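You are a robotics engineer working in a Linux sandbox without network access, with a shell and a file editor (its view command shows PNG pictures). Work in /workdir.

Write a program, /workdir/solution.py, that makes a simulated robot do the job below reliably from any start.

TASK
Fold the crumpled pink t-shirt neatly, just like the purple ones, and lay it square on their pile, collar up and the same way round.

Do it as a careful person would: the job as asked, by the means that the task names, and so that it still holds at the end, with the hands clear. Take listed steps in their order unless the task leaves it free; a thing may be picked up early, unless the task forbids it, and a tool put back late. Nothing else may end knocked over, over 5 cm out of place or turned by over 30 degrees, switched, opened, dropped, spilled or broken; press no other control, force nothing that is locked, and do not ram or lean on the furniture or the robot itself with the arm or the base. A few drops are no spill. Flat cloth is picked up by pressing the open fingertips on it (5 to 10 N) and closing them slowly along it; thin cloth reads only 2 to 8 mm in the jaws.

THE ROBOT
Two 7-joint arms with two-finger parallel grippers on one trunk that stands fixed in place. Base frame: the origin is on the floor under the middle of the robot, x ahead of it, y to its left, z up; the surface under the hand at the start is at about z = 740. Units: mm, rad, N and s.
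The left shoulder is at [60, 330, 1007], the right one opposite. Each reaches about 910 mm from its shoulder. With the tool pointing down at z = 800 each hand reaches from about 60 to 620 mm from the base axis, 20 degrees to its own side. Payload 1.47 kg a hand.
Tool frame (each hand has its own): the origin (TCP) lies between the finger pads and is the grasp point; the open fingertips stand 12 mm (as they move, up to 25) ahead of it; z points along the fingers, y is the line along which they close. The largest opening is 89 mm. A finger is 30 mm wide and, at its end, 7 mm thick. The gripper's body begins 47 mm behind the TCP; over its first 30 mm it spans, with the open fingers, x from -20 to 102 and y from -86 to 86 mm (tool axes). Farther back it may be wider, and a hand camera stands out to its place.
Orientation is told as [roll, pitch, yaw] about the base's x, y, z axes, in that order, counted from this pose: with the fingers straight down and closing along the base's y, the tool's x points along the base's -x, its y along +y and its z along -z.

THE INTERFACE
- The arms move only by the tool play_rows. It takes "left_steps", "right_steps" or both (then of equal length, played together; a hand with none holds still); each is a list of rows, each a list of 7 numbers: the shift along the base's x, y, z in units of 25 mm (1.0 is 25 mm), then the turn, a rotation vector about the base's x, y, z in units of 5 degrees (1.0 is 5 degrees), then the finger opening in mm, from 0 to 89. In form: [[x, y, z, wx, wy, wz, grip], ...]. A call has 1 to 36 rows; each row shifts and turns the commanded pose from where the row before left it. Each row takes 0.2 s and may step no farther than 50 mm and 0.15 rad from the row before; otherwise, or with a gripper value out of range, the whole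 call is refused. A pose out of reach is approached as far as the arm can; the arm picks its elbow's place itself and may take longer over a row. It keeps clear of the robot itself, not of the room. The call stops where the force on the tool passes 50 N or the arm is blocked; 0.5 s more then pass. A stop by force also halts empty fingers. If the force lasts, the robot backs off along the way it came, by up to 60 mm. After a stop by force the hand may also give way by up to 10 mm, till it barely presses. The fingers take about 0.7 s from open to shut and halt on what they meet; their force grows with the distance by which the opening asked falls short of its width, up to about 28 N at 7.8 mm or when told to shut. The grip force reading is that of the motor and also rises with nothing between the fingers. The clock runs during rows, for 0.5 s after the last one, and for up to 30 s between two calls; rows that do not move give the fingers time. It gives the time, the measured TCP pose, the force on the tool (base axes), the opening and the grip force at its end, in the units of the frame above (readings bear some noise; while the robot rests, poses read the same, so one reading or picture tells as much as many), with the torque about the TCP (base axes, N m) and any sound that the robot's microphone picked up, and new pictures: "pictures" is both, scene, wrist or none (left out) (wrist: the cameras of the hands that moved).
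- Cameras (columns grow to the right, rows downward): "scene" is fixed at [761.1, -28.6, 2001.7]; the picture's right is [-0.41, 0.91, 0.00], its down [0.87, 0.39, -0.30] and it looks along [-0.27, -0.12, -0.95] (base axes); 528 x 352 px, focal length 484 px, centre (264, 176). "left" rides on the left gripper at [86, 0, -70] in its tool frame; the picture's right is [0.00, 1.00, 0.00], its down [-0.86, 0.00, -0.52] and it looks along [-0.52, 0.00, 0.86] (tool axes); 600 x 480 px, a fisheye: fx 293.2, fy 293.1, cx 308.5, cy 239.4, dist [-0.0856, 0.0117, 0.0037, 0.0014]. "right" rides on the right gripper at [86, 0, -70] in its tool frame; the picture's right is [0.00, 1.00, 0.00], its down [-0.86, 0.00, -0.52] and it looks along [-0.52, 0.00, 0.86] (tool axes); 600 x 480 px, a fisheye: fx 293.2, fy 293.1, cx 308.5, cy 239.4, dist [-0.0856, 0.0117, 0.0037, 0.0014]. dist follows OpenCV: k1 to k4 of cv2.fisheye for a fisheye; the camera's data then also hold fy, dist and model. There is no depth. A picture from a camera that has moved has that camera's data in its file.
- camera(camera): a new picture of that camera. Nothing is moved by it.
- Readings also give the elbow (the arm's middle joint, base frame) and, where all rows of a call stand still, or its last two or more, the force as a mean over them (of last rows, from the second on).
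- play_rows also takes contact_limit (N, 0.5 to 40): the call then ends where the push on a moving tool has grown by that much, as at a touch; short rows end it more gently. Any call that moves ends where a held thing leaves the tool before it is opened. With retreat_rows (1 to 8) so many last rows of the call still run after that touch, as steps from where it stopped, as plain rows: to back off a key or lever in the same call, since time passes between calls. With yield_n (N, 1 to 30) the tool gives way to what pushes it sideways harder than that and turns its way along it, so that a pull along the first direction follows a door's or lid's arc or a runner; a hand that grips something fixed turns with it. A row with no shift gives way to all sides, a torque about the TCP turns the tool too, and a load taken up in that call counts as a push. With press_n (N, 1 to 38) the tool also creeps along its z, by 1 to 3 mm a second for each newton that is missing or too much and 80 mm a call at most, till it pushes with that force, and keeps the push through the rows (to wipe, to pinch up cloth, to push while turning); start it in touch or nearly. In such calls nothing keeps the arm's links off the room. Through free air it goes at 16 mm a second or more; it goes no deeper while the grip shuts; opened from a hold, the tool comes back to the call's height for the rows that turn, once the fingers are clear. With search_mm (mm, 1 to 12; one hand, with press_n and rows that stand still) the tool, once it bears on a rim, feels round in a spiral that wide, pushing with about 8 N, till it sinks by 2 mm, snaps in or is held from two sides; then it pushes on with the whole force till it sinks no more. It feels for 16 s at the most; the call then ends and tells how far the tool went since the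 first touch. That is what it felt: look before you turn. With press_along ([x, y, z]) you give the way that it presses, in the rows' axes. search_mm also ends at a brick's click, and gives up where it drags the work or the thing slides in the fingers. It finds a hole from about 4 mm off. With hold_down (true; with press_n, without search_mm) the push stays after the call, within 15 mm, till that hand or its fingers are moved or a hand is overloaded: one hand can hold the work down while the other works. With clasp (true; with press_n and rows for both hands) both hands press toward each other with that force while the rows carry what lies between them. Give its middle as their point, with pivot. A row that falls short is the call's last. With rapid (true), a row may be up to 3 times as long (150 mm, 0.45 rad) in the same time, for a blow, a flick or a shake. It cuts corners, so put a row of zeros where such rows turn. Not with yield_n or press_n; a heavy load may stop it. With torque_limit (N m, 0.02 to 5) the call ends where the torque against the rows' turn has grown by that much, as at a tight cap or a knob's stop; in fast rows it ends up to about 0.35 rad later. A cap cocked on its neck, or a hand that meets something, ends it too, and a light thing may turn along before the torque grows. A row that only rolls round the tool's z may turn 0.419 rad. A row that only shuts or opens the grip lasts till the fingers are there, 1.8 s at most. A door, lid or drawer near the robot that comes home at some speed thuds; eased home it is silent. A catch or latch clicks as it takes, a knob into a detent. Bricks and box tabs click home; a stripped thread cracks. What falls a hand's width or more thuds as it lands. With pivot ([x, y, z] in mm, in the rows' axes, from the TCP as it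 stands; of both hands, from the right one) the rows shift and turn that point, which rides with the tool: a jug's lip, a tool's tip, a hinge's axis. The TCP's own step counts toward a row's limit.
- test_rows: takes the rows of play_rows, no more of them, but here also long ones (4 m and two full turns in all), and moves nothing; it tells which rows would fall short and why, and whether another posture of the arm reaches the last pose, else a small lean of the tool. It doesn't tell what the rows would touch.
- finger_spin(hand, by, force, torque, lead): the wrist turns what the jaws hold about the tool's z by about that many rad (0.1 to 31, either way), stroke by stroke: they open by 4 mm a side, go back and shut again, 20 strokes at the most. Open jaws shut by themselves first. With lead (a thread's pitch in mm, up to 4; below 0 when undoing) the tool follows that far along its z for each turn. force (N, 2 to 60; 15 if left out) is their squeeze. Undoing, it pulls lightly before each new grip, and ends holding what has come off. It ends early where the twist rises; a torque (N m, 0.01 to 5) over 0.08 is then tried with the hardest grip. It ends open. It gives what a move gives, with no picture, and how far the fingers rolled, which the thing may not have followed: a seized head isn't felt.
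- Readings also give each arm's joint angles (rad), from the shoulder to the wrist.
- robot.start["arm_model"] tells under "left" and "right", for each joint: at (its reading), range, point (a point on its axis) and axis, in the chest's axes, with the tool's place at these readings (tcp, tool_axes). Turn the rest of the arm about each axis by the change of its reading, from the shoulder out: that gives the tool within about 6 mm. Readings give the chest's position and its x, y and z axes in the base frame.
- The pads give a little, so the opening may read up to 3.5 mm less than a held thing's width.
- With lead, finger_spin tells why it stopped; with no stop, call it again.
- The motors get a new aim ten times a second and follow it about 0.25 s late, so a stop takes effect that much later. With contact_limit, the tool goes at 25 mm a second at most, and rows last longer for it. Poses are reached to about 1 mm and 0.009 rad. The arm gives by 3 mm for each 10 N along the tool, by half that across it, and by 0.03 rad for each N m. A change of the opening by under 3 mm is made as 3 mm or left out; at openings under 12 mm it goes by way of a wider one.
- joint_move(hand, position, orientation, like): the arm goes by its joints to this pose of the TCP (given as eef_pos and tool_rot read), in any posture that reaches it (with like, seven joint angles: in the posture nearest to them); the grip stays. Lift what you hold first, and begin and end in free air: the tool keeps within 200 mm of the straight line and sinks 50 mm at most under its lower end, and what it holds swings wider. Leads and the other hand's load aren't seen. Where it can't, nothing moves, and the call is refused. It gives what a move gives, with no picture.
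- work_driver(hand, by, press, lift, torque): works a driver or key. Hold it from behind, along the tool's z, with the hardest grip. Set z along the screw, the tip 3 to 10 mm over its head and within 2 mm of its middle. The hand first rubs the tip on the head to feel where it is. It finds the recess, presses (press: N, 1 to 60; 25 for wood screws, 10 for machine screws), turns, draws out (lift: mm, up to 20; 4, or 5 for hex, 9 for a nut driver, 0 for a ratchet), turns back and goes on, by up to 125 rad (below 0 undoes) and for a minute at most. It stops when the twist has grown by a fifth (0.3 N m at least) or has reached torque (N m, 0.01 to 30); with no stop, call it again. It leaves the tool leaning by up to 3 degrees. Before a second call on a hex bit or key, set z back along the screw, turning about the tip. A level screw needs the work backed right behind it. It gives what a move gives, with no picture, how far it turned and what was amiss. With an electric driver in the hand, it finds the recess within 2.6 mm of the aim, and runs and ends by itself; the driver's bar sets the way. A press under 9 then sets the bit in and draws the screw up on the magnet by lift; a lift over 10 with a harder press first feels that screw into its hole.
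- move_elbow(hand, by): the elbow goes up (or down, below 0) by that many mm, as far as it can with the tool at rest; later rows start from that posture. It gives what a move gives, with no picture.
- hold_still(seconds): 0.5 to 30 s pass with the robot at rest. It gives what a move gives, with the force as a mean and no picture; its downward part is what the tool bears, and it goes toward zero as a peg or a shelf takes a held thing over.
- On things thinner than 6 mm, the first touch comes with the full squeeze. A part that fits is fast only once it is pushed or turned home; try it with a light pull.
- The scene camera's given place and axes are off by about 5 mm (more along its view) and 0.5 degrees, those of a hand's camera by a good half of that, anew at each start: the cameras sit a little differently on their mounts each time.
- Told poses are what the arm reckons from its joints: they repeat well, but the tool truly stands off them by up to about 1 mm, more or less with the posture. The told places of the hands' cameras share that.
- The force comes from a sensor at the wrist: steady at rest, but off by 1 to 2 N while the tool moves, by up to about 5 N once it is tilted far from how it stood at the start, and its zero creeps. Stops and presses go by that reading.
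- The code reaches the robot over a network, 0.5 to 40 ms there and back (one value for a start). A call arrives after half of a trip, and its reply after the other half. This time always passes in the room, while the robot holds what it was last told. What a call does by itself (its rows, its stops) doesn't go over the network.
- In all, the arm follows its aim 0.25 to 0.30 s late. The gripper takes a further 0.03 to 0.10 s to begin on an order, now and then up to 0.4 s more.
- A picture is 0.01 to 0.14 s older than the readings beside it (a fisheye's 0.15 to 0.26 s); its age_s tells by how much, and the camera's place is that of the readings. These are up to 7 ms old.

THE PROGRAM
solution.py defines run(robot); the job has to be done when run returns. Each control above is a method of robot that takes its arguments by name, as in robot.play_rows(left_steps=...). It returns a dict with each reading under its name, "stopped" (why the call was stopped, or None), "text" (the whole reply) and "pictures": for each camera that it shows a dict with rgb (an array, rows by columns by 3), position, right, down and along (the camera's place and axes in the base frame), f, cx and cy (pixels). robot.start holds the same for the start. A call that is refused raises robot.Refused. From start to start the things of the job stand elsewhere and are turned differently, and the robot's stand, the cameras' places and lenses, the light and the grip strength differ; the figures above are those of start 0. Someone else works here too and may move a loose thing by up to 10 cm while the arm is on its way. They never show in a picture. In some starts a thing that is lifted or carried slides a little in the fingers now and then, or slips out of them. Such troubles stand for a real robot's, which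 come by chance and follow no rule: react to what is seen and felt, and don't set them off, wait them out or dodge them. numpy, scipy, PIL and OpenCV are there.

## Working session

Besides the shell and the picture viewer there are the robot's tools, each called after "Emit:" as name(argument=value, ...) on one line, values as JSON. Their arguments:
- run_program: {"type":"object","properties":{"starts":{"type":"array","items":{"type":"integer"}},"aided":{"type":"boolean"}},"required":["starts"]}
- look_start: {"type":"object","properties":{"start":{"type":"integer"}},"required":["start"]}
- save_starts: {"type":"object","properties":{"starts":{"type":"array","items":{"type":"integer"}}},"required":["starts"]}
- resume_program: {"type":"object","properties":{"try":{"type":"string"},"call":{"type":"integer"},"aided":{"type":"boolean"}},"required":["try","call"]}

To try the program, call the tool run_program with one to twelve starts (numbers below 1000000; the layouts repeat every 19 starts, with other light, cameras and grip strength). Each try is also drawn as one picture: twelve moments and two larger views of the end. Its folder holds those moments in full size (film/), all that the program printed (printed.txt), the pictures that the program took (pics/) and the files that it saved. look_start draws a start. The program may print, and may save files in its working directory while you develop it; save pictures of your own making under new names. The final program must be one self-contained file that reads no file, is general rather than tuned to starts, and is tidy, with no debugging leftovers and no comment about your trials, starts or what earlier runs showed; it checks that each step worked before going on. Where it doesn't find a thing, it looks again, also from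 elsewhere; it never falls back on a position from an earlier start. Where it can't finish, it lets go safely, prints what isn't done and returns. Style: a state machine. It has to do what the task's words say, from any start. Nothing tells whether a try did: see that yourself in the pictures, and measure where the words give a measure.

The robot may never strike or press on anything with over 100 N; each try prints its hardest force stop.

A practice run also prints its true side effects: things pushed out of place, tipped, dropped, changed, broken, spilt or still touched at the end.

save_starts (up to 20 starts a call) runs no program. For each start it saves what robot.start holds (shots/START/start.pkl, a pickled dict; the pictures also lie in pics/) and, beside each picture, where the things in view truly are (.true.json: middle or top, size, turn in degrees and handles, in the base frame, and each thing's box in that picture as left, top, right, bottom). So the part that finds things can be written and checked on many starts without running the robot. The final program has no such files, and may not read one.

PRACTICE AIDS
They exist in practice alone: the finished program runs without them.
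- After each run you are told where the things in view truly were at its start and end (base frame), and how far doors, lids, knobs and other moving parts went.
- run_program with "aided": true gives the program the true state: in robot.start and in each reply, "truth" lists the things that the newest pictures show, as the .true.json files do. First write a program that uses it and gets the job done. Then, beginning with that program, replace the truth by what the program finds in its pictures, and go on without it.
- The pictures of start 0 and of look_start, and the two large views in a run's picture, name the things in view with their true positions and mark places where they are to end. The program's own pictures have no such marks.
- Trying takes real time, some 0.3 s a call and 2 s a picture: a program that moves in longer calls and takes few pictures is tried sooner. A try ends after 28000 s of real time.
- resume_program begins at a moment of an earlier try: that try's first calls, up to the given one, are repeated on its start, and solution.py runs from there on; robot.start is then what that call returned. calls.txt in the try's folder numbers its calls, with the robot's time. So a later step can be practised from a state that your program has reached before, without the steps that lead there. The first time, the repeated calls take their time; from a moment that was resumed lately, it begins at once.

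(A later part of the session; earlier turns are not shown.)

View /workdir/view/a.png

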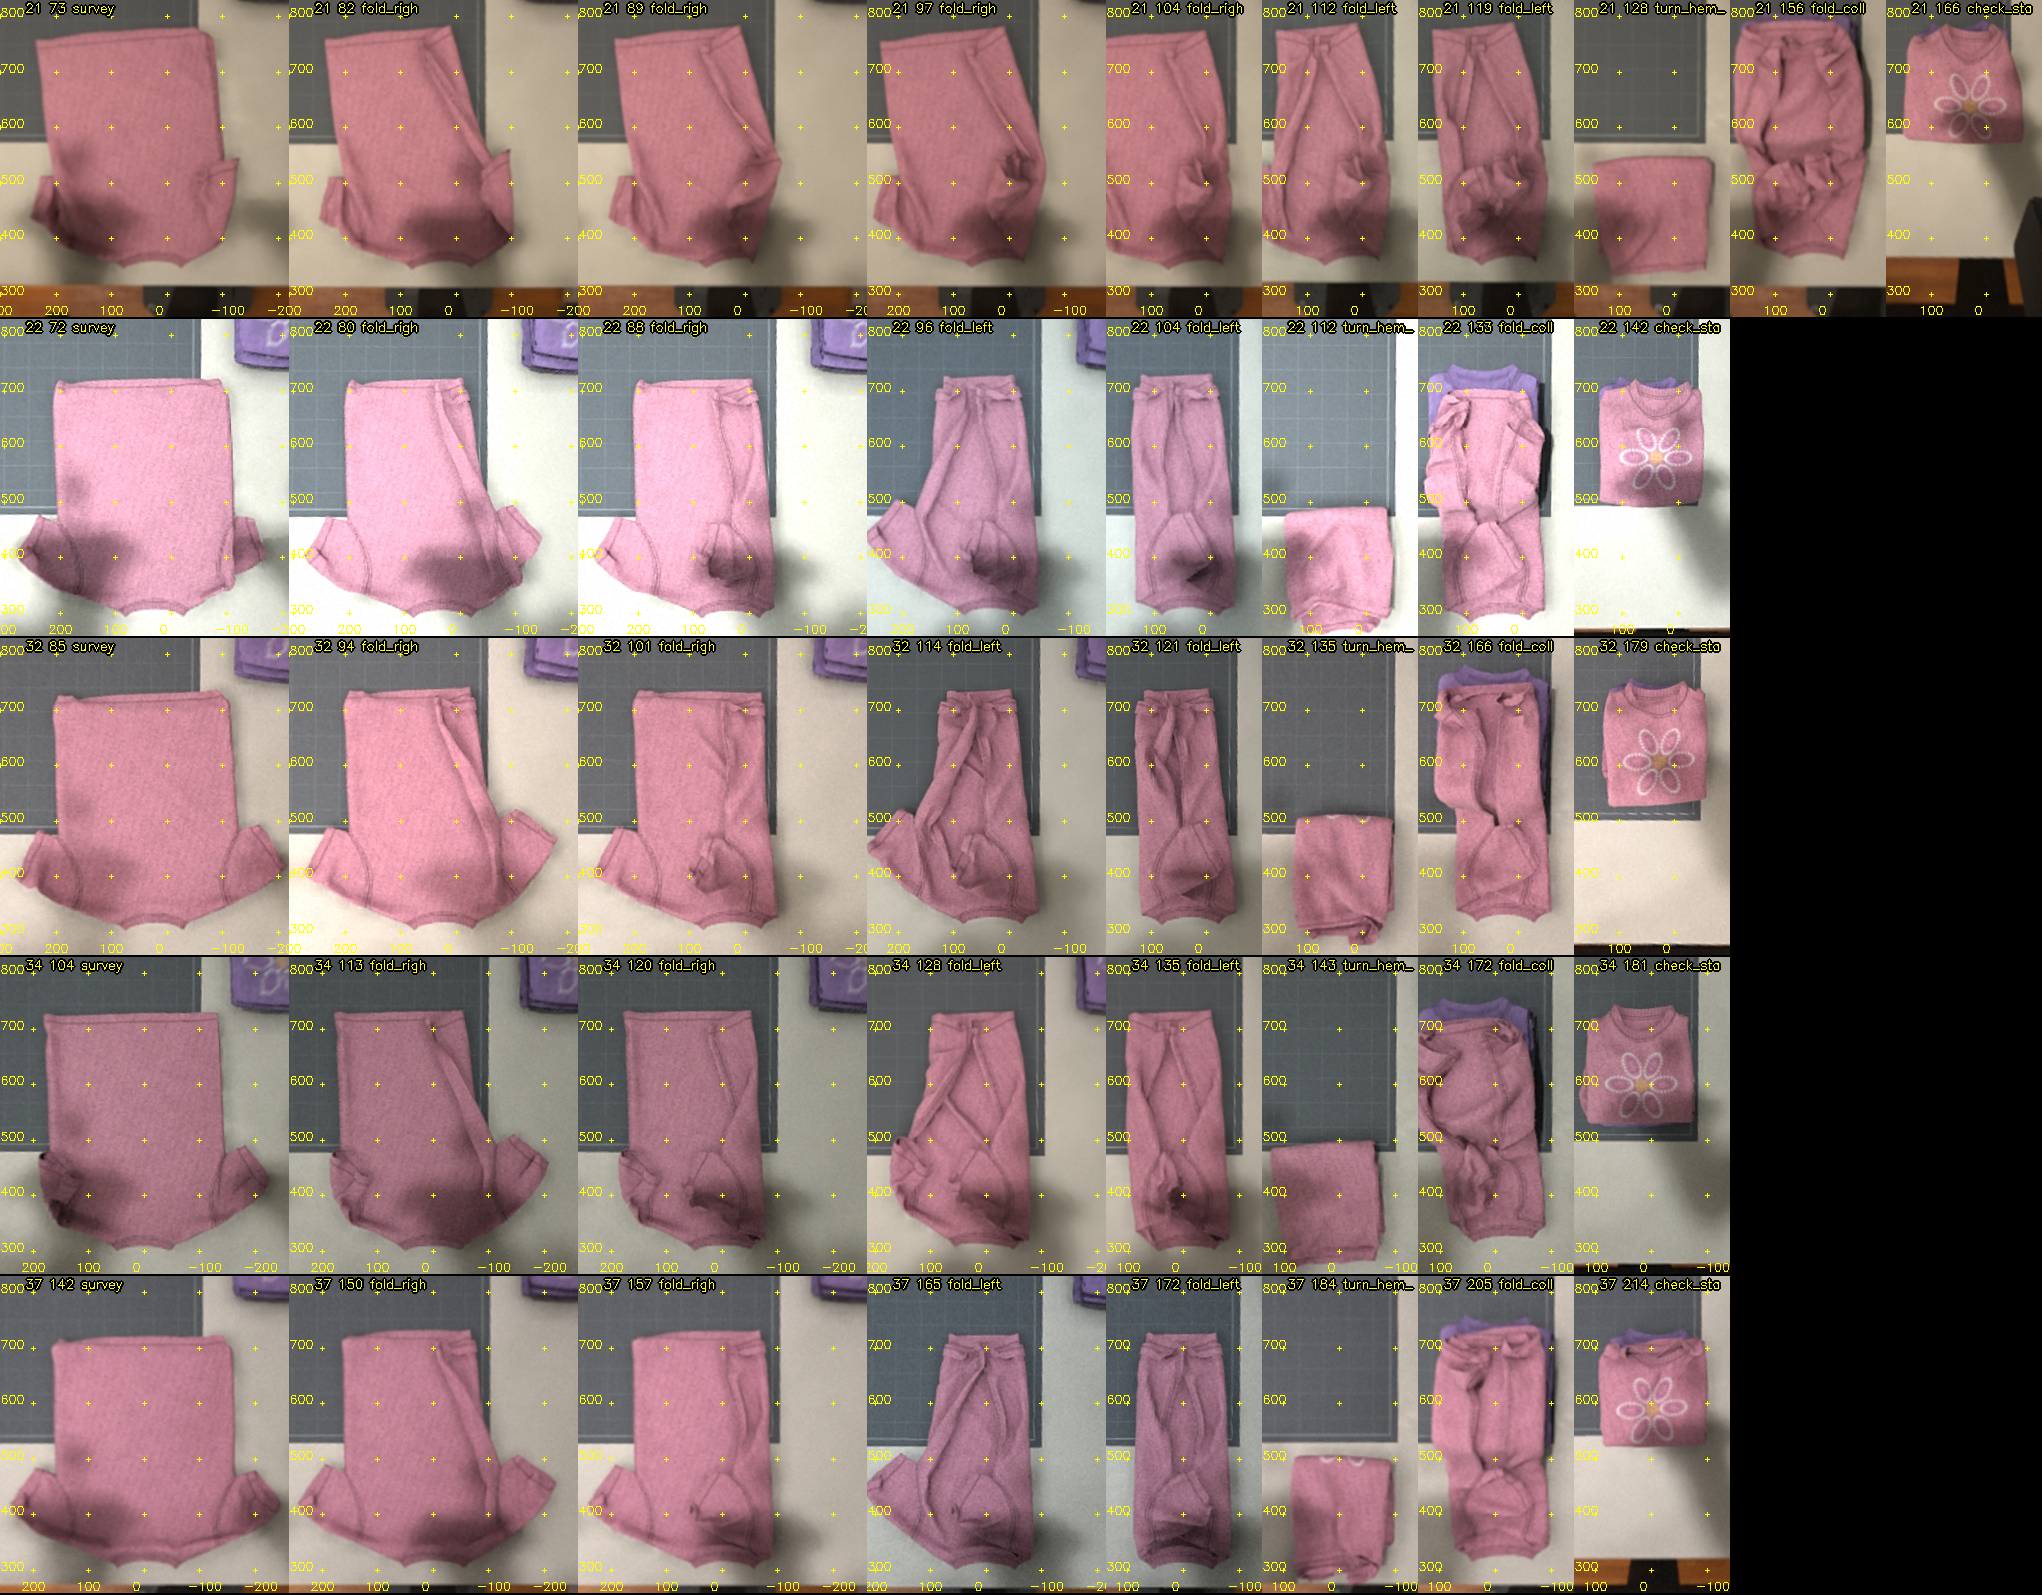

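```bash
cd /workdir; wc -l src/*.py; cat src/a_head.py src/d_arms.py
```

```text
   59 src/a_head.py
  168 src/b_vision.py
  117 src/c_model.py
  239 src/d_arms.py
  525 src/e_job.py
 1108 total
"""Fold the crumpled pink t-shirt and lay it on the pile of purple ones.

The shirt is hung up by its lowest corner until two far corners are known, spread by
the shoulders, and folded face down: both sides in, then the hem up to the collar.
The pile stands beyond the left arm's reach, so it is drawn near, the package is turned
over onto it with both hands, and the pile is pushed back to where it stood.

Lengths are in mm and angles in degrees, in the robot's base frame.
"""
import re
from dataclasses import dataclass, replace

import cv2
import numpy as np
from scipy.ndimage import map_coordinates
from scipy.optimize import least_squares
from scipy.spatial.transform import Rotation

HANDS = ("left", "right")
SIDE = {"left": 1, "right": -1}
TABLE = 740.0
PILE_TOP = TABLE + 62
UP = np.array([0.0, 0.0, 1.0])


class Trouble(Exception):
    """A step did not work out."""


class Hopeless(Exception):
    """The job cannot be finished."""


def unit(vector):
    vector = np.asarray(vector, float)
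    return vector / (np.linalg.norm(vector) + 1e-12)


def heading(angle):
    return np.array([np.cos(np.radians(angle)), np.sin(np.radians(angle))])


def bearing(vector):
    return float(np.degrees(np.arctan2(vector[1], vector[0])))


def wrap(angle):
    return (angle + 180) % 360 - 180


def turned(points, angle):
    cos, sin = heading(angle)
    return np.asarray(points, float) @ np.array([[cos, sin], [-sin, cos]])


def at(point, z):
    return np.array([point[0], point[1], z], float)


# ---------------------------------------------------------------- moving

# A hand's pose is its place, its yaw about the vertical (the fingers close along yaw + 90,
# the camera sits toward yaw + 180) and its lean: a level vector that points the way the
# fingertips do and is as long as the angle by which they do so.
FINGERS_DOWN = np.diag([-1.0, 1.0, -1.0])
SHOULDER_AT = {"left": np.array([60.0, 330.0]), "right": np.array([60.0, -330.0])}
REACH_HEIGHTS = (765, 900, 1030, 1200, 1300)
REACH_LEANS = (0, 15, 30, 45, 60)
REACH = np.array([[695, 755, 805, 835, 845],
                  [685, 745, 805, 845, 865],
                  [635, 715, 775, 835, 865],
                  [525, 615, 695, 765, 825],
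                  [405, 505, 615, 695, 765]], float)


def azimuth(hand, point):
    return bearing(point[:2] - SHOULDER_AT[hand])


def reach_lean(hand, place):
    """The least lean with which a hand gets to a place."""
    way = place[:2] - SHOULDER_AT[hand]
    reaches = [np.interp(place[2], REACH_HEIGHTS, column) for column in REACH.T]
    return np.interp(np.linalg.norm(way), reaches, REACH_LEANS) * unit(way)


def lean_apart(hand, place):
    """A lean that reaches a place and keeps the hand clear of the other one beside it."""
    ahead, aside = reach_lean(hand, place)
    return np.array([ahead, -SIDE[hand] * max(-SIDE[hand] * aside, 15)])


def wrist_yaw(hand, closing, uses):
    """The yaw for closing along a line that leaves the wrist most room; uses are (point, turn)."""
    def strain(yaw):
        return max(abs(yaw + turn - azimuth(hand, point) - 180) for point, turn in uses)
    return min((closing - 90 + 180 * k for k in range(-3, 6)), key=strain)


def step(place=None, yaw=None, lean=None, grip=None, rows=1):
    """A waypoint that takes at least so many rows; what is left out stays as it is."""
    parts = zip((place, yaw, lean, grip), (3, 1, 2, 1))
    return np.hstack([np.full(size, np.nan) if part is None else part for part, size in parts]
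                     + [rows]).astype(float)


def orientation(pose):
    lean = Rotation.from_rotvec([pose[5], -pose[4], 0], degrees=True)
    return lean * Rotation.from_euler("z", pose[3], degrees=True)


def level_lean(hand, point, yaw):
    """A lean that reaches a point of the table and keeps both fingertips level if it can."""
    lean = reach_lean(hand, at(point, TABLE + 25))
    along = unit(lean) @ heading(yaw)
    return heading(yaw) * np.linalg.norm(lean) / along if abs(along) > 0.5 else lean


@dataclass
class Pinch:
    """Where and how a hand takes the shirt's rim off the table."""
    point: np.ndarray    # on the rim
    outward: np.ndarray
    yaw: float
    lean: np.ndarray
    inset: float = 8     # of the fingers' middle from the rim
    opening: float = 28
    band: float = 6      # how far to the side the pinch may move to take the outermost cloth
    level: float = TABLE + 4  # the height of the cloth's top
    force: float = 6
    thickness: float = 1.8    # the least that a sound hold reads in the jaws


class Arms:
    """Plays waypoints on the two arms."""

    def __init__(self, robot):
        self.robot = robot
        self.reading = robot.start
        self.table_tones = {}
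        self.grip = {hand: self.width(hand) if self.width(hand) > 15 else 0.0 for hand in HANDS}
        self.yaw = {hand: azimuth(hand, self.place(hand)) + 180
                    + SIDE[hand] * np.degrees(self.reading[hand + "_joint angles"][6])
                    for hand in HANDS}

    def place(self, hand):
        return np.array(self.reading[hand + "_eef_pos"], float)

    def width(self, hand):
        return self.reading[hand + "_grip_width"]

    def holds(self, hand):
        return self.grip[hand] == 0 and self.width(hand) > 1.0

    def pose(self, hand):
        turn = Rotation.from_euler("xyz", self.reading[hand + "_tool_rot"])
        fingers = turn.apply(-UP)
        lean = np.degrees(np.arccos(np.clip(-fingers[2], -1, 1))) * unit(fingers[:2])
        upright = orientation([0, 0, 0, 0, *lean]).inv() * turn
        yaw = self.yaw[hand] + wrap(bearing(upright.apply([1, 0, 0])) - self.yaw[hand])
        return np.array([*self.place(hand), yaw, *lean, self.grip[hand]])

    def shifted(self, hand, by, **rest):
        return step(self.place(hand) + by, **rest)

    def plan(self, paths, pace):
        """Each hand's pose, row by row, with the hands passing their waypoints together."""
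        poses = {hand: [self.pose(hand)] for hand in paths}
        for index in range(max(map(len, paths.values()))):
            changes, count = {}, 1
            for hand, path in paths.items():
                goal = path[index] if index < len(path) else step()
                changes[hand] = change = np.nan_to_num(goal[:7] - poses[hand][-1])
                turn = np.hypot(change[3], np.linalg.norm(change[4:6]))
                count = max(count, goal[7], np.linalg.norm(change[:3]) / pace, turn / 8)
            count = int(np.ceil(count))
            for hand, change in changes.items():
                start = poses[hand][-1]
                poses[hand] += [start + change * (k + 1) / count for k in range(count)]
        return poses

    @staticmethod
    def rows(poses):
        return [[*((b[:3] - a[:3]) / 25).tolist(),
                 *((orientation(b) * orientation(a).inv()).as_rotvec(degrees=True) / 5).tolist(),
                 float(np.clip(b[6], 0, 89))] for a, b in zip(poses, poses[1:])]

    def move(self, paths, pace=48, rest=0, pictures="none", **options):
        """Move along waypoints; a row goes at most `pace` far, and `rest` still rows follow."""
        poses = {hand: way + way[-1:] * rest for hand, way in self.plan(paths, pace).items()}
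        done, total = 0, max(map(len, poses.values())) - 1
        while done < total:
            end = min(done + 36, total)
            steps = {hand + "_steps": self.rows(way[done:end + 1]) for hand, way in poses.items()}
            self.reading = self.robot.play_rows(
                **steps, pictures=pictures if end == total else "none", **options)
            stopped = self.reading["stopped"]
            row = re.search(r"row (\d+)", stopped or "")
            done = done + int(row.group(1)) if row else end
            for hand, way in poses.items():
                self.yaw[hand], self.grip[hand] = way[done][3], way[done][6]
            if stopped and ("held thing" not in stopped or self.dropped(paths)):
                raise Trouble(stopped)
            if stopped:
                left = {hand: [np.r_[pose, 1] for pose in way[done:]] for hand, way in poses.items()}
                return self.move(left, pace, 0, pictures, **options)
        short = max(np.linalg.norm(way[-1][:3] - self.place(hand)) for hand, way in poses.items())
        if short > 25 and "press_n" not in options:
            raise Trouble("a hand did not get to its place")

    def dropped(self, hands):
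        return any(self.grip[hand] == 0 and not self.holds(hand) for hand in hands)

    def carry(self, paths, **options):
        """Move with cloth in the hands, and see that it is still there."""
        self.move(paths, **options)
        if self.dropped(paths):
            raise Trouble("the cloth slipped from the fingers")

    def twisted(self, hand):
        """Whether the upper arm has wound itself away from its usual posture."""
        return abs(self.reading[hand + "_joint angles"][2]) > 0.55

    def straighten(self, hand, place):
        """Go to a place in the posture that has the elbow on top, clear of wall and trunk."""
        twist = -SIDE[hand] * np.radians(azimuth(hand, place))
        self.reading = self.robot.joint_move(
            hand=hand, position=place.tolist(), orientation=[0.0, 0.0, float(np.pi)],
            like=[0.1, 0.0, 0.15, 1.9, 0.0, 1.2, float(twist)])
        self.yaw[hand] = 180.0

    def pinch(self, pinches):
        """Take hold of the cloth; a hand that gets too little of it takes a deeper bite."""
        for _ in range(3):
            self.close_on(pinches)
            pinches = {hand: replace(pinch, inset=pinch.inset + 6, opening=pinch.opening + 10,
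                                     force=min(10, pinch.force + 2))
                       for hand, pinch in pinches.items() if self.width(hand) < pinch.thickness}
            if not pinches:
                return
            self.release(pinches)
        raise Trouble("the pinch caught no cloth")

    def close_on(self, pinches):
        """Find the rim from close above, press the open fingertips on it and close them."""
        def over(pinch, point, by):
            lean = np.radians(np.linalg.norm(pinch.lean))
            z = pinch.level + 4 + 24 * np.cos(lean) + 15 * np.sin(lean)
            back = orientation([0, 0, 0, 0, *pinch.lean]).apply(UP)
            return step(at(point, z) + by * back, pinch.yaw, pinch.lean, pinch.opening)

        self.move({hand: [over(pinch, pinch.point, 125)] for hand, pinch in pinches.items()},
                  rest=1, pictures="wrist")
        paths = {}
        for hand, pinch in pinches.items():
            rim = self.seen([hand]).border(pinch.point, pinch.outward, pinch.band, pinch.level + 2)
            paths[hand] = [over(pinch, rim - pinch.inset * pinch.outward, by) for by in (45, 0)]
        self.move(paths)
        self.move({hand: [step(rows=3), step(grip=0)] for hand in pinches},
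                  press_n=max(pinch.force for pinch in pinches.values()), press_along=[0, 0, -1])

    def release(self, hands, opening=24):
        self.move({hand: [self.shifted(hand, 4 * UP, grip=opening, rows=2),
                          self.shifted(hand, 7 * UP),
                          self.shifted(hand, 117 * UP, rows=3)] for hand in hands})

    def middle(self):
        return (self.place("left") + self.place("right"))[:2] / 2

    def span(self):
        """From the right hand to the left one."""
        return self.place("left") - self.place("right")

    def tighten(self, tension=0.8):
        """Part the hands until the cloth between them is taut."""
        for _ in range(16):
            along = unit(self.span())
            pull = np.subtract(self.reading["right_contact_force"], self.reading["left_contact_force"])
            if pull @ along / 2 > tension:
                return
            by = 6 if pull @ along / 2 > 0.35 else 10
            self.carry({hand: [self.shifted(hand, by * SIDE[hand] * along)] for hand in HANDS}, rest=2)

    def seen(self, hands):
        """The view that these hands' cameras had at the end of the last move."""
        cameras = [self.reading["pictures"][hand] for hand in hands]
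        for hand, camera in zip(hands, cameras):
            if hand not in self.table_tones:
                self.table_tones[hand] = table_tones(camera["rgb"])
        return View(cameras, [self.table_tones[hand] for hand in hands])

    def view(self, places, lean=12):
        """Look down from these places."""
        self.move({hand: [step(place, 180, (lean, 0), 89)] for hand, place in places.items()},
                  rest=1, pictures="wrist")
        return self.seen(places)
```

```bash
cd /workdir; cat src/e_job.py
```

```text
# ---------------------------------------------------------------- the job

FOLDED = np.array([228.0, 188.0])  # the length and width of the shirts on the pile
PACKAGE_TOP = PILE_TOP + 16
SIDE_CREASES = {"hem": 82, "sleeve": 92, "rest": 82}  # from the middle line; the sides give a little later
HEM_ON_PILE = 175.0  # from the pile's near side
HEM_BITE = dict(inset=13, opening=38, thickness=1.5)
CORNER_TURN = 32.0  # of the fingers' line from the strip's length, at its corners
MOST_STEPS, MOST_LAYS = 150, 4
FOLD_ARC = ((0.22, 0.3), (0.58, 0.55), (0.85, 0.33))  # shares of a fold's travel: along, up


@dataclass
class Hold:
    """A pair of places on the shirt's rim by which two hands can spread it."""
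    point: np.ndarray    # the one at +v; the other is its mirror image
    outward: np.ndarray


BY_SLEEVES = Hold(np.array([367.0, 165.0]), unit([0.85, 0.53]))
BY_SHOULDERS = Hold(np.array([394.0, 120.0]), unit([0.9, 0.43]))
BY_HEM = Hold(HEM, unit([-1, 1]))


class Job:
    """The state machine: each state does one step and returns the next state."""

    def __init__(self, robot):
        self.arms = Arms(robot)
        self.edge = 315.0       # of the table
        self.collar_x = 330.0   # where the collar lies while the shirt is folded
        self.centre_y = 0.0
        self.pile = None        # where it stands now
        self.home = None        # where it belongs, as long as it is away from there
        self.dock = None        # where the shirt is laid on it
        self.under_package = None  # the pile's middle, from that of the package on it
        self.lays = 0
        self.laid = self.neat = False
        self.view = self.shirt = self.shape = None
        self.face_up = False
        self.spreads = 0        # by the shoulders, since the shirt last hung by a corner
        self.released = []      # where the hands last left the shirt

    def run(self, state=None):
        state = state or self.get_ready
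        for _ in range(MOST_STEPS):
            try:
                state = state()
            except (Trouble, self.arms.robot.Refused) as trouble:
                print("Trouble:", trouble)
                state = self.let_go
            except Hopeless as reason:
                print("Trouble:", reason)
                break
            if state is None:
                return
        self.give_up()

    # ------------------------------------------------------------ looking

    def station(self, hand, aside=140, ahead=165):
        return np.array([self.collar_x + ahead, self.centre_y + SIDE[hand] * aside, 1220])

    def park(self, hand):
        self.arms.move({hand: [step(self.station(hand, 310, 150), 180, (0, 0))]})

    def untwist(self):
        for hand in HANDS:
            if self.arms.twisted(hand):
                self.arms.move({other: [step(self.station(other, 250) - 100 * UP, 180, (0, 0))]
                                for other in HANDS})
                self.arms.straighten(hand, self.station(hand, 250) - 100 * UP)

    def search(self, colour, z):
        """Look for a thing over the work place with both hands, then from elsewhere."""
        for ahead, shift, lean in ((165, 0, 12), (260, 0, 35), (200, 220, 20), (220, -100, 20)):
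            self.view = self.arms.view(
                {hand: self.station(hand, ahead=ahead) + (0, shift, 0) for hand in HANDS}, lean)
            patch = self.view.patch(colour, z)
            if patch is not None:
                return patch
        raise Hopeless(f"no {colour} t-shirt is in sight")

    def look_at(self, hand, point, colour, z):
        """The silhouette of a thing, seen by one hand from above where it should be."""
        back, lean = (np.interp(point[0], (650, 850), ends) for ends in ((65, 110), (14, 30)))
        height = np.interp(point[0], (650, 850), (1190, 1100))
        self.view = self.arms.view({hand: (np.clip(point[0] - back, 420, 760), point[1], height)}, lean)
        patch = self.view.patch(colour, z)
        return self.search(colour, z) if patch is None else patch

    def look_at_pile(self):
        self.pile = self.look_at("right", self.pile.centre, "purple", PILE_TOP - 6).box()

    def get_ready(self):
        """Find the table's edge and the pile, and choose where to work."""
        arms = self.arms
        arms.move({"left": [step((480, 200, 1150), 180, (0, 0))]})
        arms.straighten("right", np.array([520.0, -150.0, 1100.0]))
        self.edge = arms.view({hand: self.station(hand, ahead=110) for hand in HANDS}).table_edge()
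        view = arms.view({hand: self.station(hand, ahead=260) for hand in HANDS}, 35)
        self.pile = (view.patch("purple", PILE_TOP - 10) or self.search("purple", PILE_TOP - 10)).box()
        self.shirt = view.patch("pink", TABLE + 15) or self.search("pink", TABLE + 15)
        self.collar_x = max(self.edge + 30, 300)
        self.centre_y = np.clip(self.pile.centre[1] + 235, 0, 90)
        return self.hang_up

    def pile_near(self):
        return self.pile.place(-self.pile.length / 2)[0]

    # ------------------------------------------------------------ unfolding

    def survey(self):
        """Look at the shirt and choose how to get it flatter."""
        self.untwist()
        self.shirt = self.search("pink", TABLE + 5)
        self.shape = shape = fit_shape(self.shirt)
        self.face_up = self.view.shows_print(self.shirt, TABLE + 5)
        if not shape.flat and shape.misfit > 8:
            self.shape = None
            return self.hang_up
        in_place = (abs(wrap(shape.angle - 180)) < 8
                    and np.hypot(shape.x - self.collar_x - 220, shape.y - self.centre_y) < 40)
        leeway = 1.5 * self.spreads
        smooth = (shape.flat and shape.body_misfit < 10 + leeway and shape.hem_misfit < 14 + 2 * leeway
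                  and (shape.sleeve_misfit < 25 or self.spreads > 1))
        if in_place and smooth and not self.face_up:
            return self.fold_right_side
        return self.spread if self.choose_hold() else self.hang_up

    def left_hand_side(self):
        """The side (sign of v) that the left hand must hold to lay the shirt face down."""
        return 1 if self.face_up == (self.shape.beyond(FLOWER) < 0) else -1

    def choose_hold(self):
        """A hold that lies open and does not cross the hands, with the left hand's side, or None.

        Where no flower shows, it may be hidden, so the hands may also take the other sides.
        """
        shape = self.shape

        def shows(own, tolerance):
            return all(abs(self.shirt.distance(shape.place(own * (1, v)))[0]) < tolerance for v in (1, -1))

        def uncovered(own):
            return all(shape.alone(own * (1, v)) or abs(shape.beyond(own * (1, v))) < 25 for v in (1, -1))

        collar_near = ((shape.flat or shows(NECK, 20) and uncovered(NECK))
                       and abs(wrap(shape.way(NECK * (1, 0), (1, 0)) - 180)) < 90)
        holds = [hold for hold, free in (
            (BY_SLEEVES, collar_near and shape.flat and shows(BY_SLEEVES.point, 12)),
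            (BY_SHOULDERS, collar_near and shows(BY_SHOULDERS.point, 20)),
            (BY_HEM, shows(HEM, 28) and uncovered(HEM))) if free]
        wanted = self.left_hand_side()
        for side in (wanted,) if self.face_up else (wanted, -wanted):
            for hold in holds:
                span = shape.place(hold.point * (1, side)) - shape.place(hold.point * (1, -side))
                if np.linalg.norm(span) > 190 and abs(wrap(bearing(span) - 90)) < 75:
                    return hold, side
        return None

    def hang_up(self):
        """Hang the shirt up by a corner and lay it down lengthwise, still holding on."""
        arms = self.arms
        self.spreads = 0
        arms.move({"left": [step((430, 500, 1150), 180, (0, 0))]})
        x, y = self.shirt.centre
        self.shirt = shirt = self.look_at("right", (x, np.clip(y, -310, 150)), "pink", TABLE + 15)
        wanted = [] if self.shape is None else [
            self.shape.place(corner * (1, -self.left_hand_side())) for corner in (SLEEVE, HEM)]

        def unfitness(point):
            """Best is a sharp corner on the open side, or one that belongs in the right hand."""
            far = np.linalg.norm(point - SHOULDER_AT["right"]) > 800
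            tried = any(np.linalg.norm(point - place) < 90 for place in self.released)
            right = any(np.linalg.norm(point - place) < 30 for place in wanted)
            return len(shirt.around(point)) - 0.8 * point[1] + 2000 * far + 200 * tried - 800 * right

        self.pinch_tip("right", shirt, min(shirt.outline[::2], key=unfitness))
        top = np.array([self.edge + 200, 240, 1245])
        end = np.array([self.edge + 200, -290, TABLE + 35])
        yaw = wrist_yaw("right", 90, [(top, 0), (end, 0)])
        lift = at(arms.place("right"), 1050)
        arms.carry({"right": [step(lift, lean=reach_lean("right", lift)),
                              step(top, yaw, reach_lean("right", top))]}, rest=3)
        way = [top + (end - top) * (1, aside, down) for aside, down in ((0.3, 0.36), (0.6, 0.7), (0.9, 1), (1, 1))]
        arms.carry({"right": [step(place, lean=reach_lean("right", place)) for place in way]})
        return self.stretch

    def pinch_tip(self, hand, shirt, tip, level=TABLE + 4):
        outward = shirt.outward(tip)
        yaw = wrist_yaw(hand, bearing(outward), [(tip, 0)])
        self.arms.pinch({hand: Pinch(tip, outward, yaw, level_lean(hand, tip, yaw),
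                                     inset=9, band=20, level=level)})

    def stretch(self):
        """Take the corner that hung lowest too, and lay the shirt down taut between the two."""
        arms = self.arms
        shirt = arms.view({"left": (self.edge + 170, 150, 1150)}).patch("pink", TABLE + 10)
        if shirt is None:
            raise Trouble("the shirt does not lie where it was laid")
        self.pinch_tip("left", shirt, shirt.farthest(arms.place("right")[:2]))
        turns = {hand: 180 - arms.pose(hand)[3] for hand in HANDS}
        self.hang_and_lay(np.array([min(700, self.pile_near() - 70), 40]), -1, 305, turns, clearance=60)
        return self.survey

    def spread(self):
        """Lift the shirt by both shoulders, or else by the hem, and lay it out collar near."""
        shape, (hold, side) = self.shape, self.choose_hold()
        if hold is BY_HEM:
            end_x, trail, drop, twist = self.collar_x + 440, -1, NECK[0], 0
        else:
            end_x, trail, drop, twist = self.collar_x + 437 - hold.point[0], 1, hold.point[0], 35
            self.spreads += 1
        end = np.array([end_x, self.centre_y])
        span = shape.place(hold.point * (1, side)) - shape.place(hold.point * (1, -side))
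        pinches, turns = {}, {}
        for hand in HANDS:
            mirror = np.array([1, side * SIDE[hand]])
            own, along_rim = hold.point * mirror, turned(hold.outward, 90) * mirror
            point = self.shirt.nearest(shape.place(own))
            outward = self.shirt.outward(point)
            laid = 180 + bearing(turned(hold.outward, 90) * (1, -SIDE[hand]))
            at_crease = abs(shape.beyond(own)) < 25
            turns[hand] = wrap(90 - bearing(span) if at_crease else laid - shape.way(own, along_rim))
            goal = end + (0, SIDE[hand] * hold.point[1])
            uses = [(point, 0), (goal, turns[hand]),
                    (goal + (350 * trail, 0), turns[hand] - SIDE[hand] * twist)]
            yaw = wrist_yaw(hand, bearing(outward), uses)
            pinches[hand] = Pinch(point, outward, yaw, level_lean(hand, point, yaw),
                                  inset=10 if hold is BY_HEM else 7)
        self.arms.pinch(pinches)
        self.hang_and_lay(end, trail, drop, turns, twist)
        return self.survey

    def hang_and_lay(self, end, trail, drop, turns, twist=0, clearance=30):
        """Lift the shirt by both hands, pull it taut and lay it down flat.

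        The hands end astride `end`, each turned by its entry in `turns`; the `drop` of cloth
        that hung from them then lies beyond them (`trail` 1) or on their near side (-1). On
        the way down they are twisted outward, so that the sleeves land on top of the body.
        """
        arms = self.arms
        start = arms.middle()
        swing = wrap(90 - bearing(arms.span()))
        yaws = {hand: arms.pose(hand)[3] for hand in HANDS}

        def paths(stations, slack=0):
            """Waypoints from (middle, height, share of the turns, share of the twist)."""
            half = np.linalg.norm(arms.span()) / 2 - slack
            ways = {hand: [] for hand in HANDS}
            for middle, z, turning, twisting in stations:
                for hand, side in SIDE.items():
                    place = at(middle + side * half * heading(90 - swing * (1 - turning)), z)
                    yaw = yaws[hand] + turning * turns[hand] - side * twist * twisting
                    ways[hand].append(step(place, yaw, reach_lean(hand, place)))
            return ways

        top, high, low = end + ((drop + 15) * trail, 0), TABLE + drop + clearance, TABLE + 32
        top[0] = max(top[0], 340)  # nearer hands would swing the elbows out
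        rest = np.array([np.clip(top[0], 450, 560), end[1]])
        rise = [(start + (rest - start) * share, TABLE + 70 + (high - TABLE - 70) * share, share, share)
                for share in (0, 0.25, 0.5, 0.75, 1)]
        arms.carry(paths(rise, slack=5), rest=2)
        arms.tighten()
        arms.carry(paths([(top, high, 1, 1)]), pace=40, rest=2)
        descent = ((0.11, 0.11, 1), (0.36, 0.38, 1), (0.63, 0.68, 1), (0.9, 0.96, 0), (1, 1, 0))
        arms.carry(paths([(top + (end - top) * far, high + (low - high) * down, 1, twisting)
                          for far, down, twisting in descent]), pace=40)
        self.released = [arms.place(hand)[:2] for hand in HANDS]
        arms.release(HANDS)

    # ------------------------------------------------------------ folding

    def fold_over(self, hand, goal, above):
        """Carry what a hand holds over an arc to a place, and let go a little above the table."""
        arms = self.arms
        start = arms.place(hand)
        travel = goal - start[:2]
        size = np.linalg.norm(travel)
        arc = [start + at(travel * along, size * up) for along, up in FOLD_ARC] + [start + at(travel, above)]
        arms.carry({hand: [step(place, lean=1.2 * reach_lean(hand, place + 60 * UP)) for place in arc]}, pace=35)
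        arms.release([hand], opening=22)

    def outermost(self, part, side):
        """The point of the shirt's rim by which a part of one side is folded in."""
        u, v = (self.shape.own(self.shirt.outline) * (1, side)).T
        if abs(u.max() - NECK[0]) > 30 or abs(u.min()) > 30:
            raise Trouble("the shirt has shifted")
        appeal = {"hem": v - 3 * abs(u - 25), "sleeve": np.where(u > 190, v + 0.35 * u, 0), "rest": v}
        return self.shirt.outline[np.argmax(appeal[part])]

    def fold_side(self, hand):
        """Fold one side in: the hem's corner, the sleeve, and then whatever still sticks out."""
        shape, side = self.shape, -SIDE[hand]
        outward, middle = heading(shape.angle + 90 * side), shape.place(MIDDLE)
        sleeve = self.outermost("sleeve", side)  # the hem will drag it out of its place
        for part in ("hem", "sleeve", "rest", "rest", "none"):
            if (self.outermost("rest", side) - middle) @ outward < FOLDED[1] / 2 + 10:
                return
            if part == "none":
                raise Trouble("a side does not stay folded")
            point = self.outermost(part, side)
            inset, band, above = (10, 20, 20) if part == "sleeve" else (7, 6, 12)
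            lean = level_lean(hand, point, shape.angle) + (np.interp(point[0], (420, 520), (0, 6)), 0)
            self.arms.pinch({hand: Pinch(point, outward, 180 + wrap(shape.angle - 180), lean, inset, 26, band)})
            origin = sleeve - inset * outward if part == "sleeve" else self.arms.place(hand)[:2]
            beyond = max((origin - middle) @ outward - SIDE_CREASES[part], 15)
            self.fold_over(hand, origin - 2 * beyond * outward + (part == "hem") * 10 * heading(shape.angle), above)
            self.shirt = self.look_at(hand, middle, "pink", TABLE + 10)

    def fold_right_side(self):
        self.park("left")
        self.fold_side("right")
        return self.fold_left_side

    def fold_left_side(self):
        self.park("right")
        self.fold_side("left")
        return self.turn_hem_back

    def pinch_corners(self, box, end, slant, **bite):
        """Take the strip's two corners at its far (`end` 1) or near (-1) end.

        The corners are the points that lie farthest out at `slant` to the strip's length.
        The hands lean apart, with their cameras on the outside.
        """
        outline, pinches, above = self.shirt.outline, {}, {}
        for hand, side in SIDE.items():
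            corner = outline[np.argmax(outline @ turned(heading(slant) * (end, side), box.angle))]
            point = corner - 7 * side * heading(box.angle + 90)
            yaw = 180 + box.angle + side * (90 + end * CORNER_TURN)
            lean = heading(yaw) * np.clip(np.linalg.norm(level_lean(hand, point, yaw)), 16, 35)
            pinches[hand] = Pinch(point, turned(heading(CORNER_TURN) * (end, side), box.angle), yaw, lean,
                                  force=8, level=TABLE + 6, band=5, **bite)
            above[hand] = [step((np.clip(point[0], 450, 630), box.centre[1] + 180 * side, 1020), yaw, (0, 0))]
        self.arms.move(above)
        self.arms.pinch(pinches)

    def flip_corners(self, box, stations):
        """Carry the corners along a box and let go; stations are (along, height, outward turn)."""
        arms = self.arms
        half = np.linalg.norm(arms.span()) / 2 + 2
        paths = {hand: [] for hand in HANDS}
        for along, z, turn in stations:
            for hand, side in SIDE.items():
                place = at(box.place(along, side * half), z)
                paths[hand].append(step(place, 180 + box.angle + side * (90 + turn), lean_apart(hand, place)))
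        arms.carry(paths, pace=32)
        arms.release(HANDS, opening=28)

    def turn_hem_back(self):
        """Fold the hem back beyond the collar, which frees its place for the pile."""
        strip = self.shirt.box()
        if strip.length < 400 or strip.width > FOLDED[1] + 22:
            raise Trouble("the sides are not folded neatly")
        self.pinch_corners(strip, 1, 40, **HEM_BITE)
        start = strip.own(self.arms.middle())[0]
        end = max(-strip.length / 2 - 12, self.edge + 32 - strip.centre[0])
        self.flip_corners(strip, [(start + (end - start) * along, TABLE + height, turn) for along, height, turn in (
            (0.05, 85, 28), (0.22, 175, 15), (0.52, 230, 0), (0.84, 160, -15), (1, 45, -22))])
        self.shirt = self.search("pink", TABLE + 15)
        box = self.shirt.box()
        if not (200 < box.length < 290 and box.width < FOLDED[1] + 40):
            raise Trouble("the hem does not lie over the collar")
        along, across = strip.own(self.shirt.outline).T
        at_fold = across[along > along.max() - 70]
        self.dock = replace(self.pile, angle=strip.angle, centre=strip.place(
            along.max() + 22 + self.pile.length / 2, (at_fold.min() + at_fold.max()) / 2))
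        return self.draw_pile

    # ------------------------------------------------------------ stacking

    def slide(self, goal):
        """Press on the pile's top with open fingers and slide it to a place."""
        arms, pile, z = self.arms, self.pile, PILE_TOP + 30
        spot = min(0, 885 - max(pile.centre[0], goal.centre[0]))
        start = pile.place(spot)
        way = goal.place(spot) - start
        way = 1.02 * way + 3 * unit(way)  # the pile lags a little behind the hand
        leans = [(np.interp(np.linalg.norm(place - SHOULDER_AT["right"]), (680, 830), (35, 55)), 0)
                 for place in (start, start + way)]
        arms.move({"right": [step(at(start - (40, 0), PILE_TOP + 140), 180 + pile.angle, leans[0], 80),
                             step(at(start, PILE_TOP + 65)), step(at(start, z), rows=3)]})
        arms.move({"right": [step(rows=6), step(at(start + way / 30, z), rows=2),
                             step(at(start + way / 4, z), rows=min(6, np.linalg.norm(way) / 20)),
                             step(at(start + way, z), 180 + goal.angle, leans[1], rows=4)]},
                  pace=16, press_n=9, press_along=[0, 0, -1])
        arms.move({"right": [arms.shifted("right", 80 * UP, rows=3)]})
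        self.pile = goal

    def bring_pile(self, goal, tolerance, look):
        """Slide the pile until `look` finds it at a place; less will do with every slide."""
        for slides in range(6):
            self.untwist()
            self.park("left")
            look()
            along, across = abs(goal.own(self.pile.centre))
            if max(along / 2, across, 2.5 * abs(goal.angle - self.pile.angle)) < tolerance + 2 * slides:
                return
            self.home = self.home or self.pile
            self.slide(goal)
        raise Trouble("the pile does not come along")

    def draw_pile(self):
        """Bring the pile right behind the folded shirt, where both hands reach it."""
        self.bring_pile(self.dock, 4, self.look_at_pile)
        return self.lay_hem_on_pile

    def near_side(self):
        """The pile's box, shifted so that its origin is the middle of the pile's near side."""
        return replace(self.pile, centre=self.pile.place(-self.pile.length / 2))

    def lay_hem_on_pile(self):
        """Unfold the hem again, now onto the pile."""
        self.shirt = self.search("pink", TABLE + 10)
        side = self.near_side()
        self.pinch_corners(side, -1, 30, **HEM_BITE)
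        start = side.own(self.arms.middle())[0]
        self.flip_corners(side, [(along, PILE_TOP + height, turn) for along, height, turn in (
            (start + 25, 20, -28), (-130, 100, -15), (-20, 125, 0), (90, 90, 15), (HEM_ON_PILE - 12, 38, 22))])
        return self.fold_collar_over

    def fold_collar_over(self):
        """Take the shoulders and fold the collar half over onto the hem half."""
        side = self.near_side()
        self.shirt = self.search("pink", TABLE + 6)
        along, across = side.own((self.view.patch("pink", PILE_TOP + 8) or self.shirt).outline).T
        hem = np.median(along[(along > 100) & (abs(across) < 55)])
        self.pinch_corners(side, -1, 58, inset=10, opening=30)
        end = np.clip(377 - hem, 185, 220)
        self.flip_corners(side, [(along, PILE_TOP + height, turn) for along, height, turn in (
            (-170, 50, -25), (-118, 152, -10), (-10, 197, 0), (95, 162, 10), (end - 28, 88, 22), (end, 48, 22))])
        return self.check_stack

    def check_stack(self):
        """See that the package lies square on the pile, flower up."""
        self.park("left")
        self.shirt = self.look_at("right", self.pile.centre, "pink", PACKAGE_TOP)
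        own = self.pile.own(self.shirt.outline)
        overhangs = np.array([own.max(0), -own.min(0)]) - FOLDED / 2
        package = self.shirt.box()
        self.under_package = self.pile.centre - package.centre
        self.neat = (self.view.shows_print(self.shirt, PACKAGE_TOP)
                     and -22 < overhangs.min() and overhangs.max() < 16
                     and abs(overhangs.sum(0)).max() < 22
                     and self.shirt.area > 0.84 * package.length * package.width)
        self.lays += 1
        self.laid = self.neat or self.lays == MOST_LAYS
        return self.return_pile if self.laid else self.take_off

    def take_off(self):
        """Put the shirt aside and the pile back, to begin afresh."""
        arms = self.arms
        aside = np.array([self.edge + 150, self.home.centre[1]])
        for _ in range(3):
            self.untwist()
            shirt = self.search("pink", TABLE + 10)
            if shirt.outline[:, 0].max() < self.edge + 330 and shirt.centre[1] < self.centre_y - 150:
                self.bring_pile(self.home, 12, self.look_at_pile)
                self.home = None
                return self.survey
            self.park("left")
            tip = shirt.outline[np.argmin(shirt.outline[:, 0])]
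            on_pile = self.pile.distance(tip) < 40
            if on_pile:
                shirt = self.view.patch("pink", PACKAGE_TOP) or shirt
                tip = shirt.outline[np.argmin(shirt.outline[:, 0])]
            self.pinch_tip("right", shirt, tip, PACKAGE_TOP - 10 if on_pile else TABLE + 4)
            arms.carry({"right": [step(at(arms.place("right"), 1000)),
                                  step(at(aside + (60, 100), 1280), 180, (5, 0)), step(at(aside, 1250)),
                                  step(at(aside, TABLE + 100), lean=(0, 0))]})
            arms.release(["right"], opening=50)
        raise Trouble("the shirt does not come off the pile")

    def look_at_stack(self):
        """Follow the pile by the package that covers it."""
        package = self.look_at("right", self.pile.centre, "pink", PACKAGE_TOP).box()
        self.pile = replace(self.pile, centre=package.centre + self.under_package)

    def return_pile(self):
        """Slide the pile, with the shirt on it, back to where it stood."""
        self.bring_pile(self.home, 16, self.look_at_stack)
        self.home = None
        return self.finish

    def finish(self):
        self.park("right")
        if not self.neat:
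            print("Not done: the shirt lies on the pile, but not as neatly as the others.")

    def give_up(self):
        """Let go, leave the pile in its place if that can be done, and tell what is left."""
        try:
            self.open_hands()
            if self.home is not None:
                self.bring_pile(self.home, 16, self.look_at_stack if self.laid else self.look_at_pile)
                self.home = None
        except (Trouble, Hopeless, self.arms.robot.Refused) as trouble:
            print("Trouble:", trouble)
        if not self.neat:
            print("Not done: the pink shirt does not lie neatly folded on the pile.")
        if self.home is not None:
            print("Not done: the pile is not back in its place.")

    def open_hands(self):
        arms = self.arms
        holding = [hand for hand in HANDS if arms.holds(hand)]
        if holding:
            arms.move({hand: [step(at(arms.place(hand), min(arms.place(hand)[2], 900)))] for hand in holding})
        arms.move({hand: [step(grip=50, rows=3), step(at(arms.place(hand), 1000))] for hand in HANDS})

    def let_go(self):
        """Put down what the hands hold, and go on from how things now lie."""
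        self.open_hands()
        self.released = []
        if self.pile is None:
            return self.get_ready
        if self.laid:
            return self.return_pile
        return self.survey if self.home is None else self.take_off


def run(robot):
    Job(robot).run()
```

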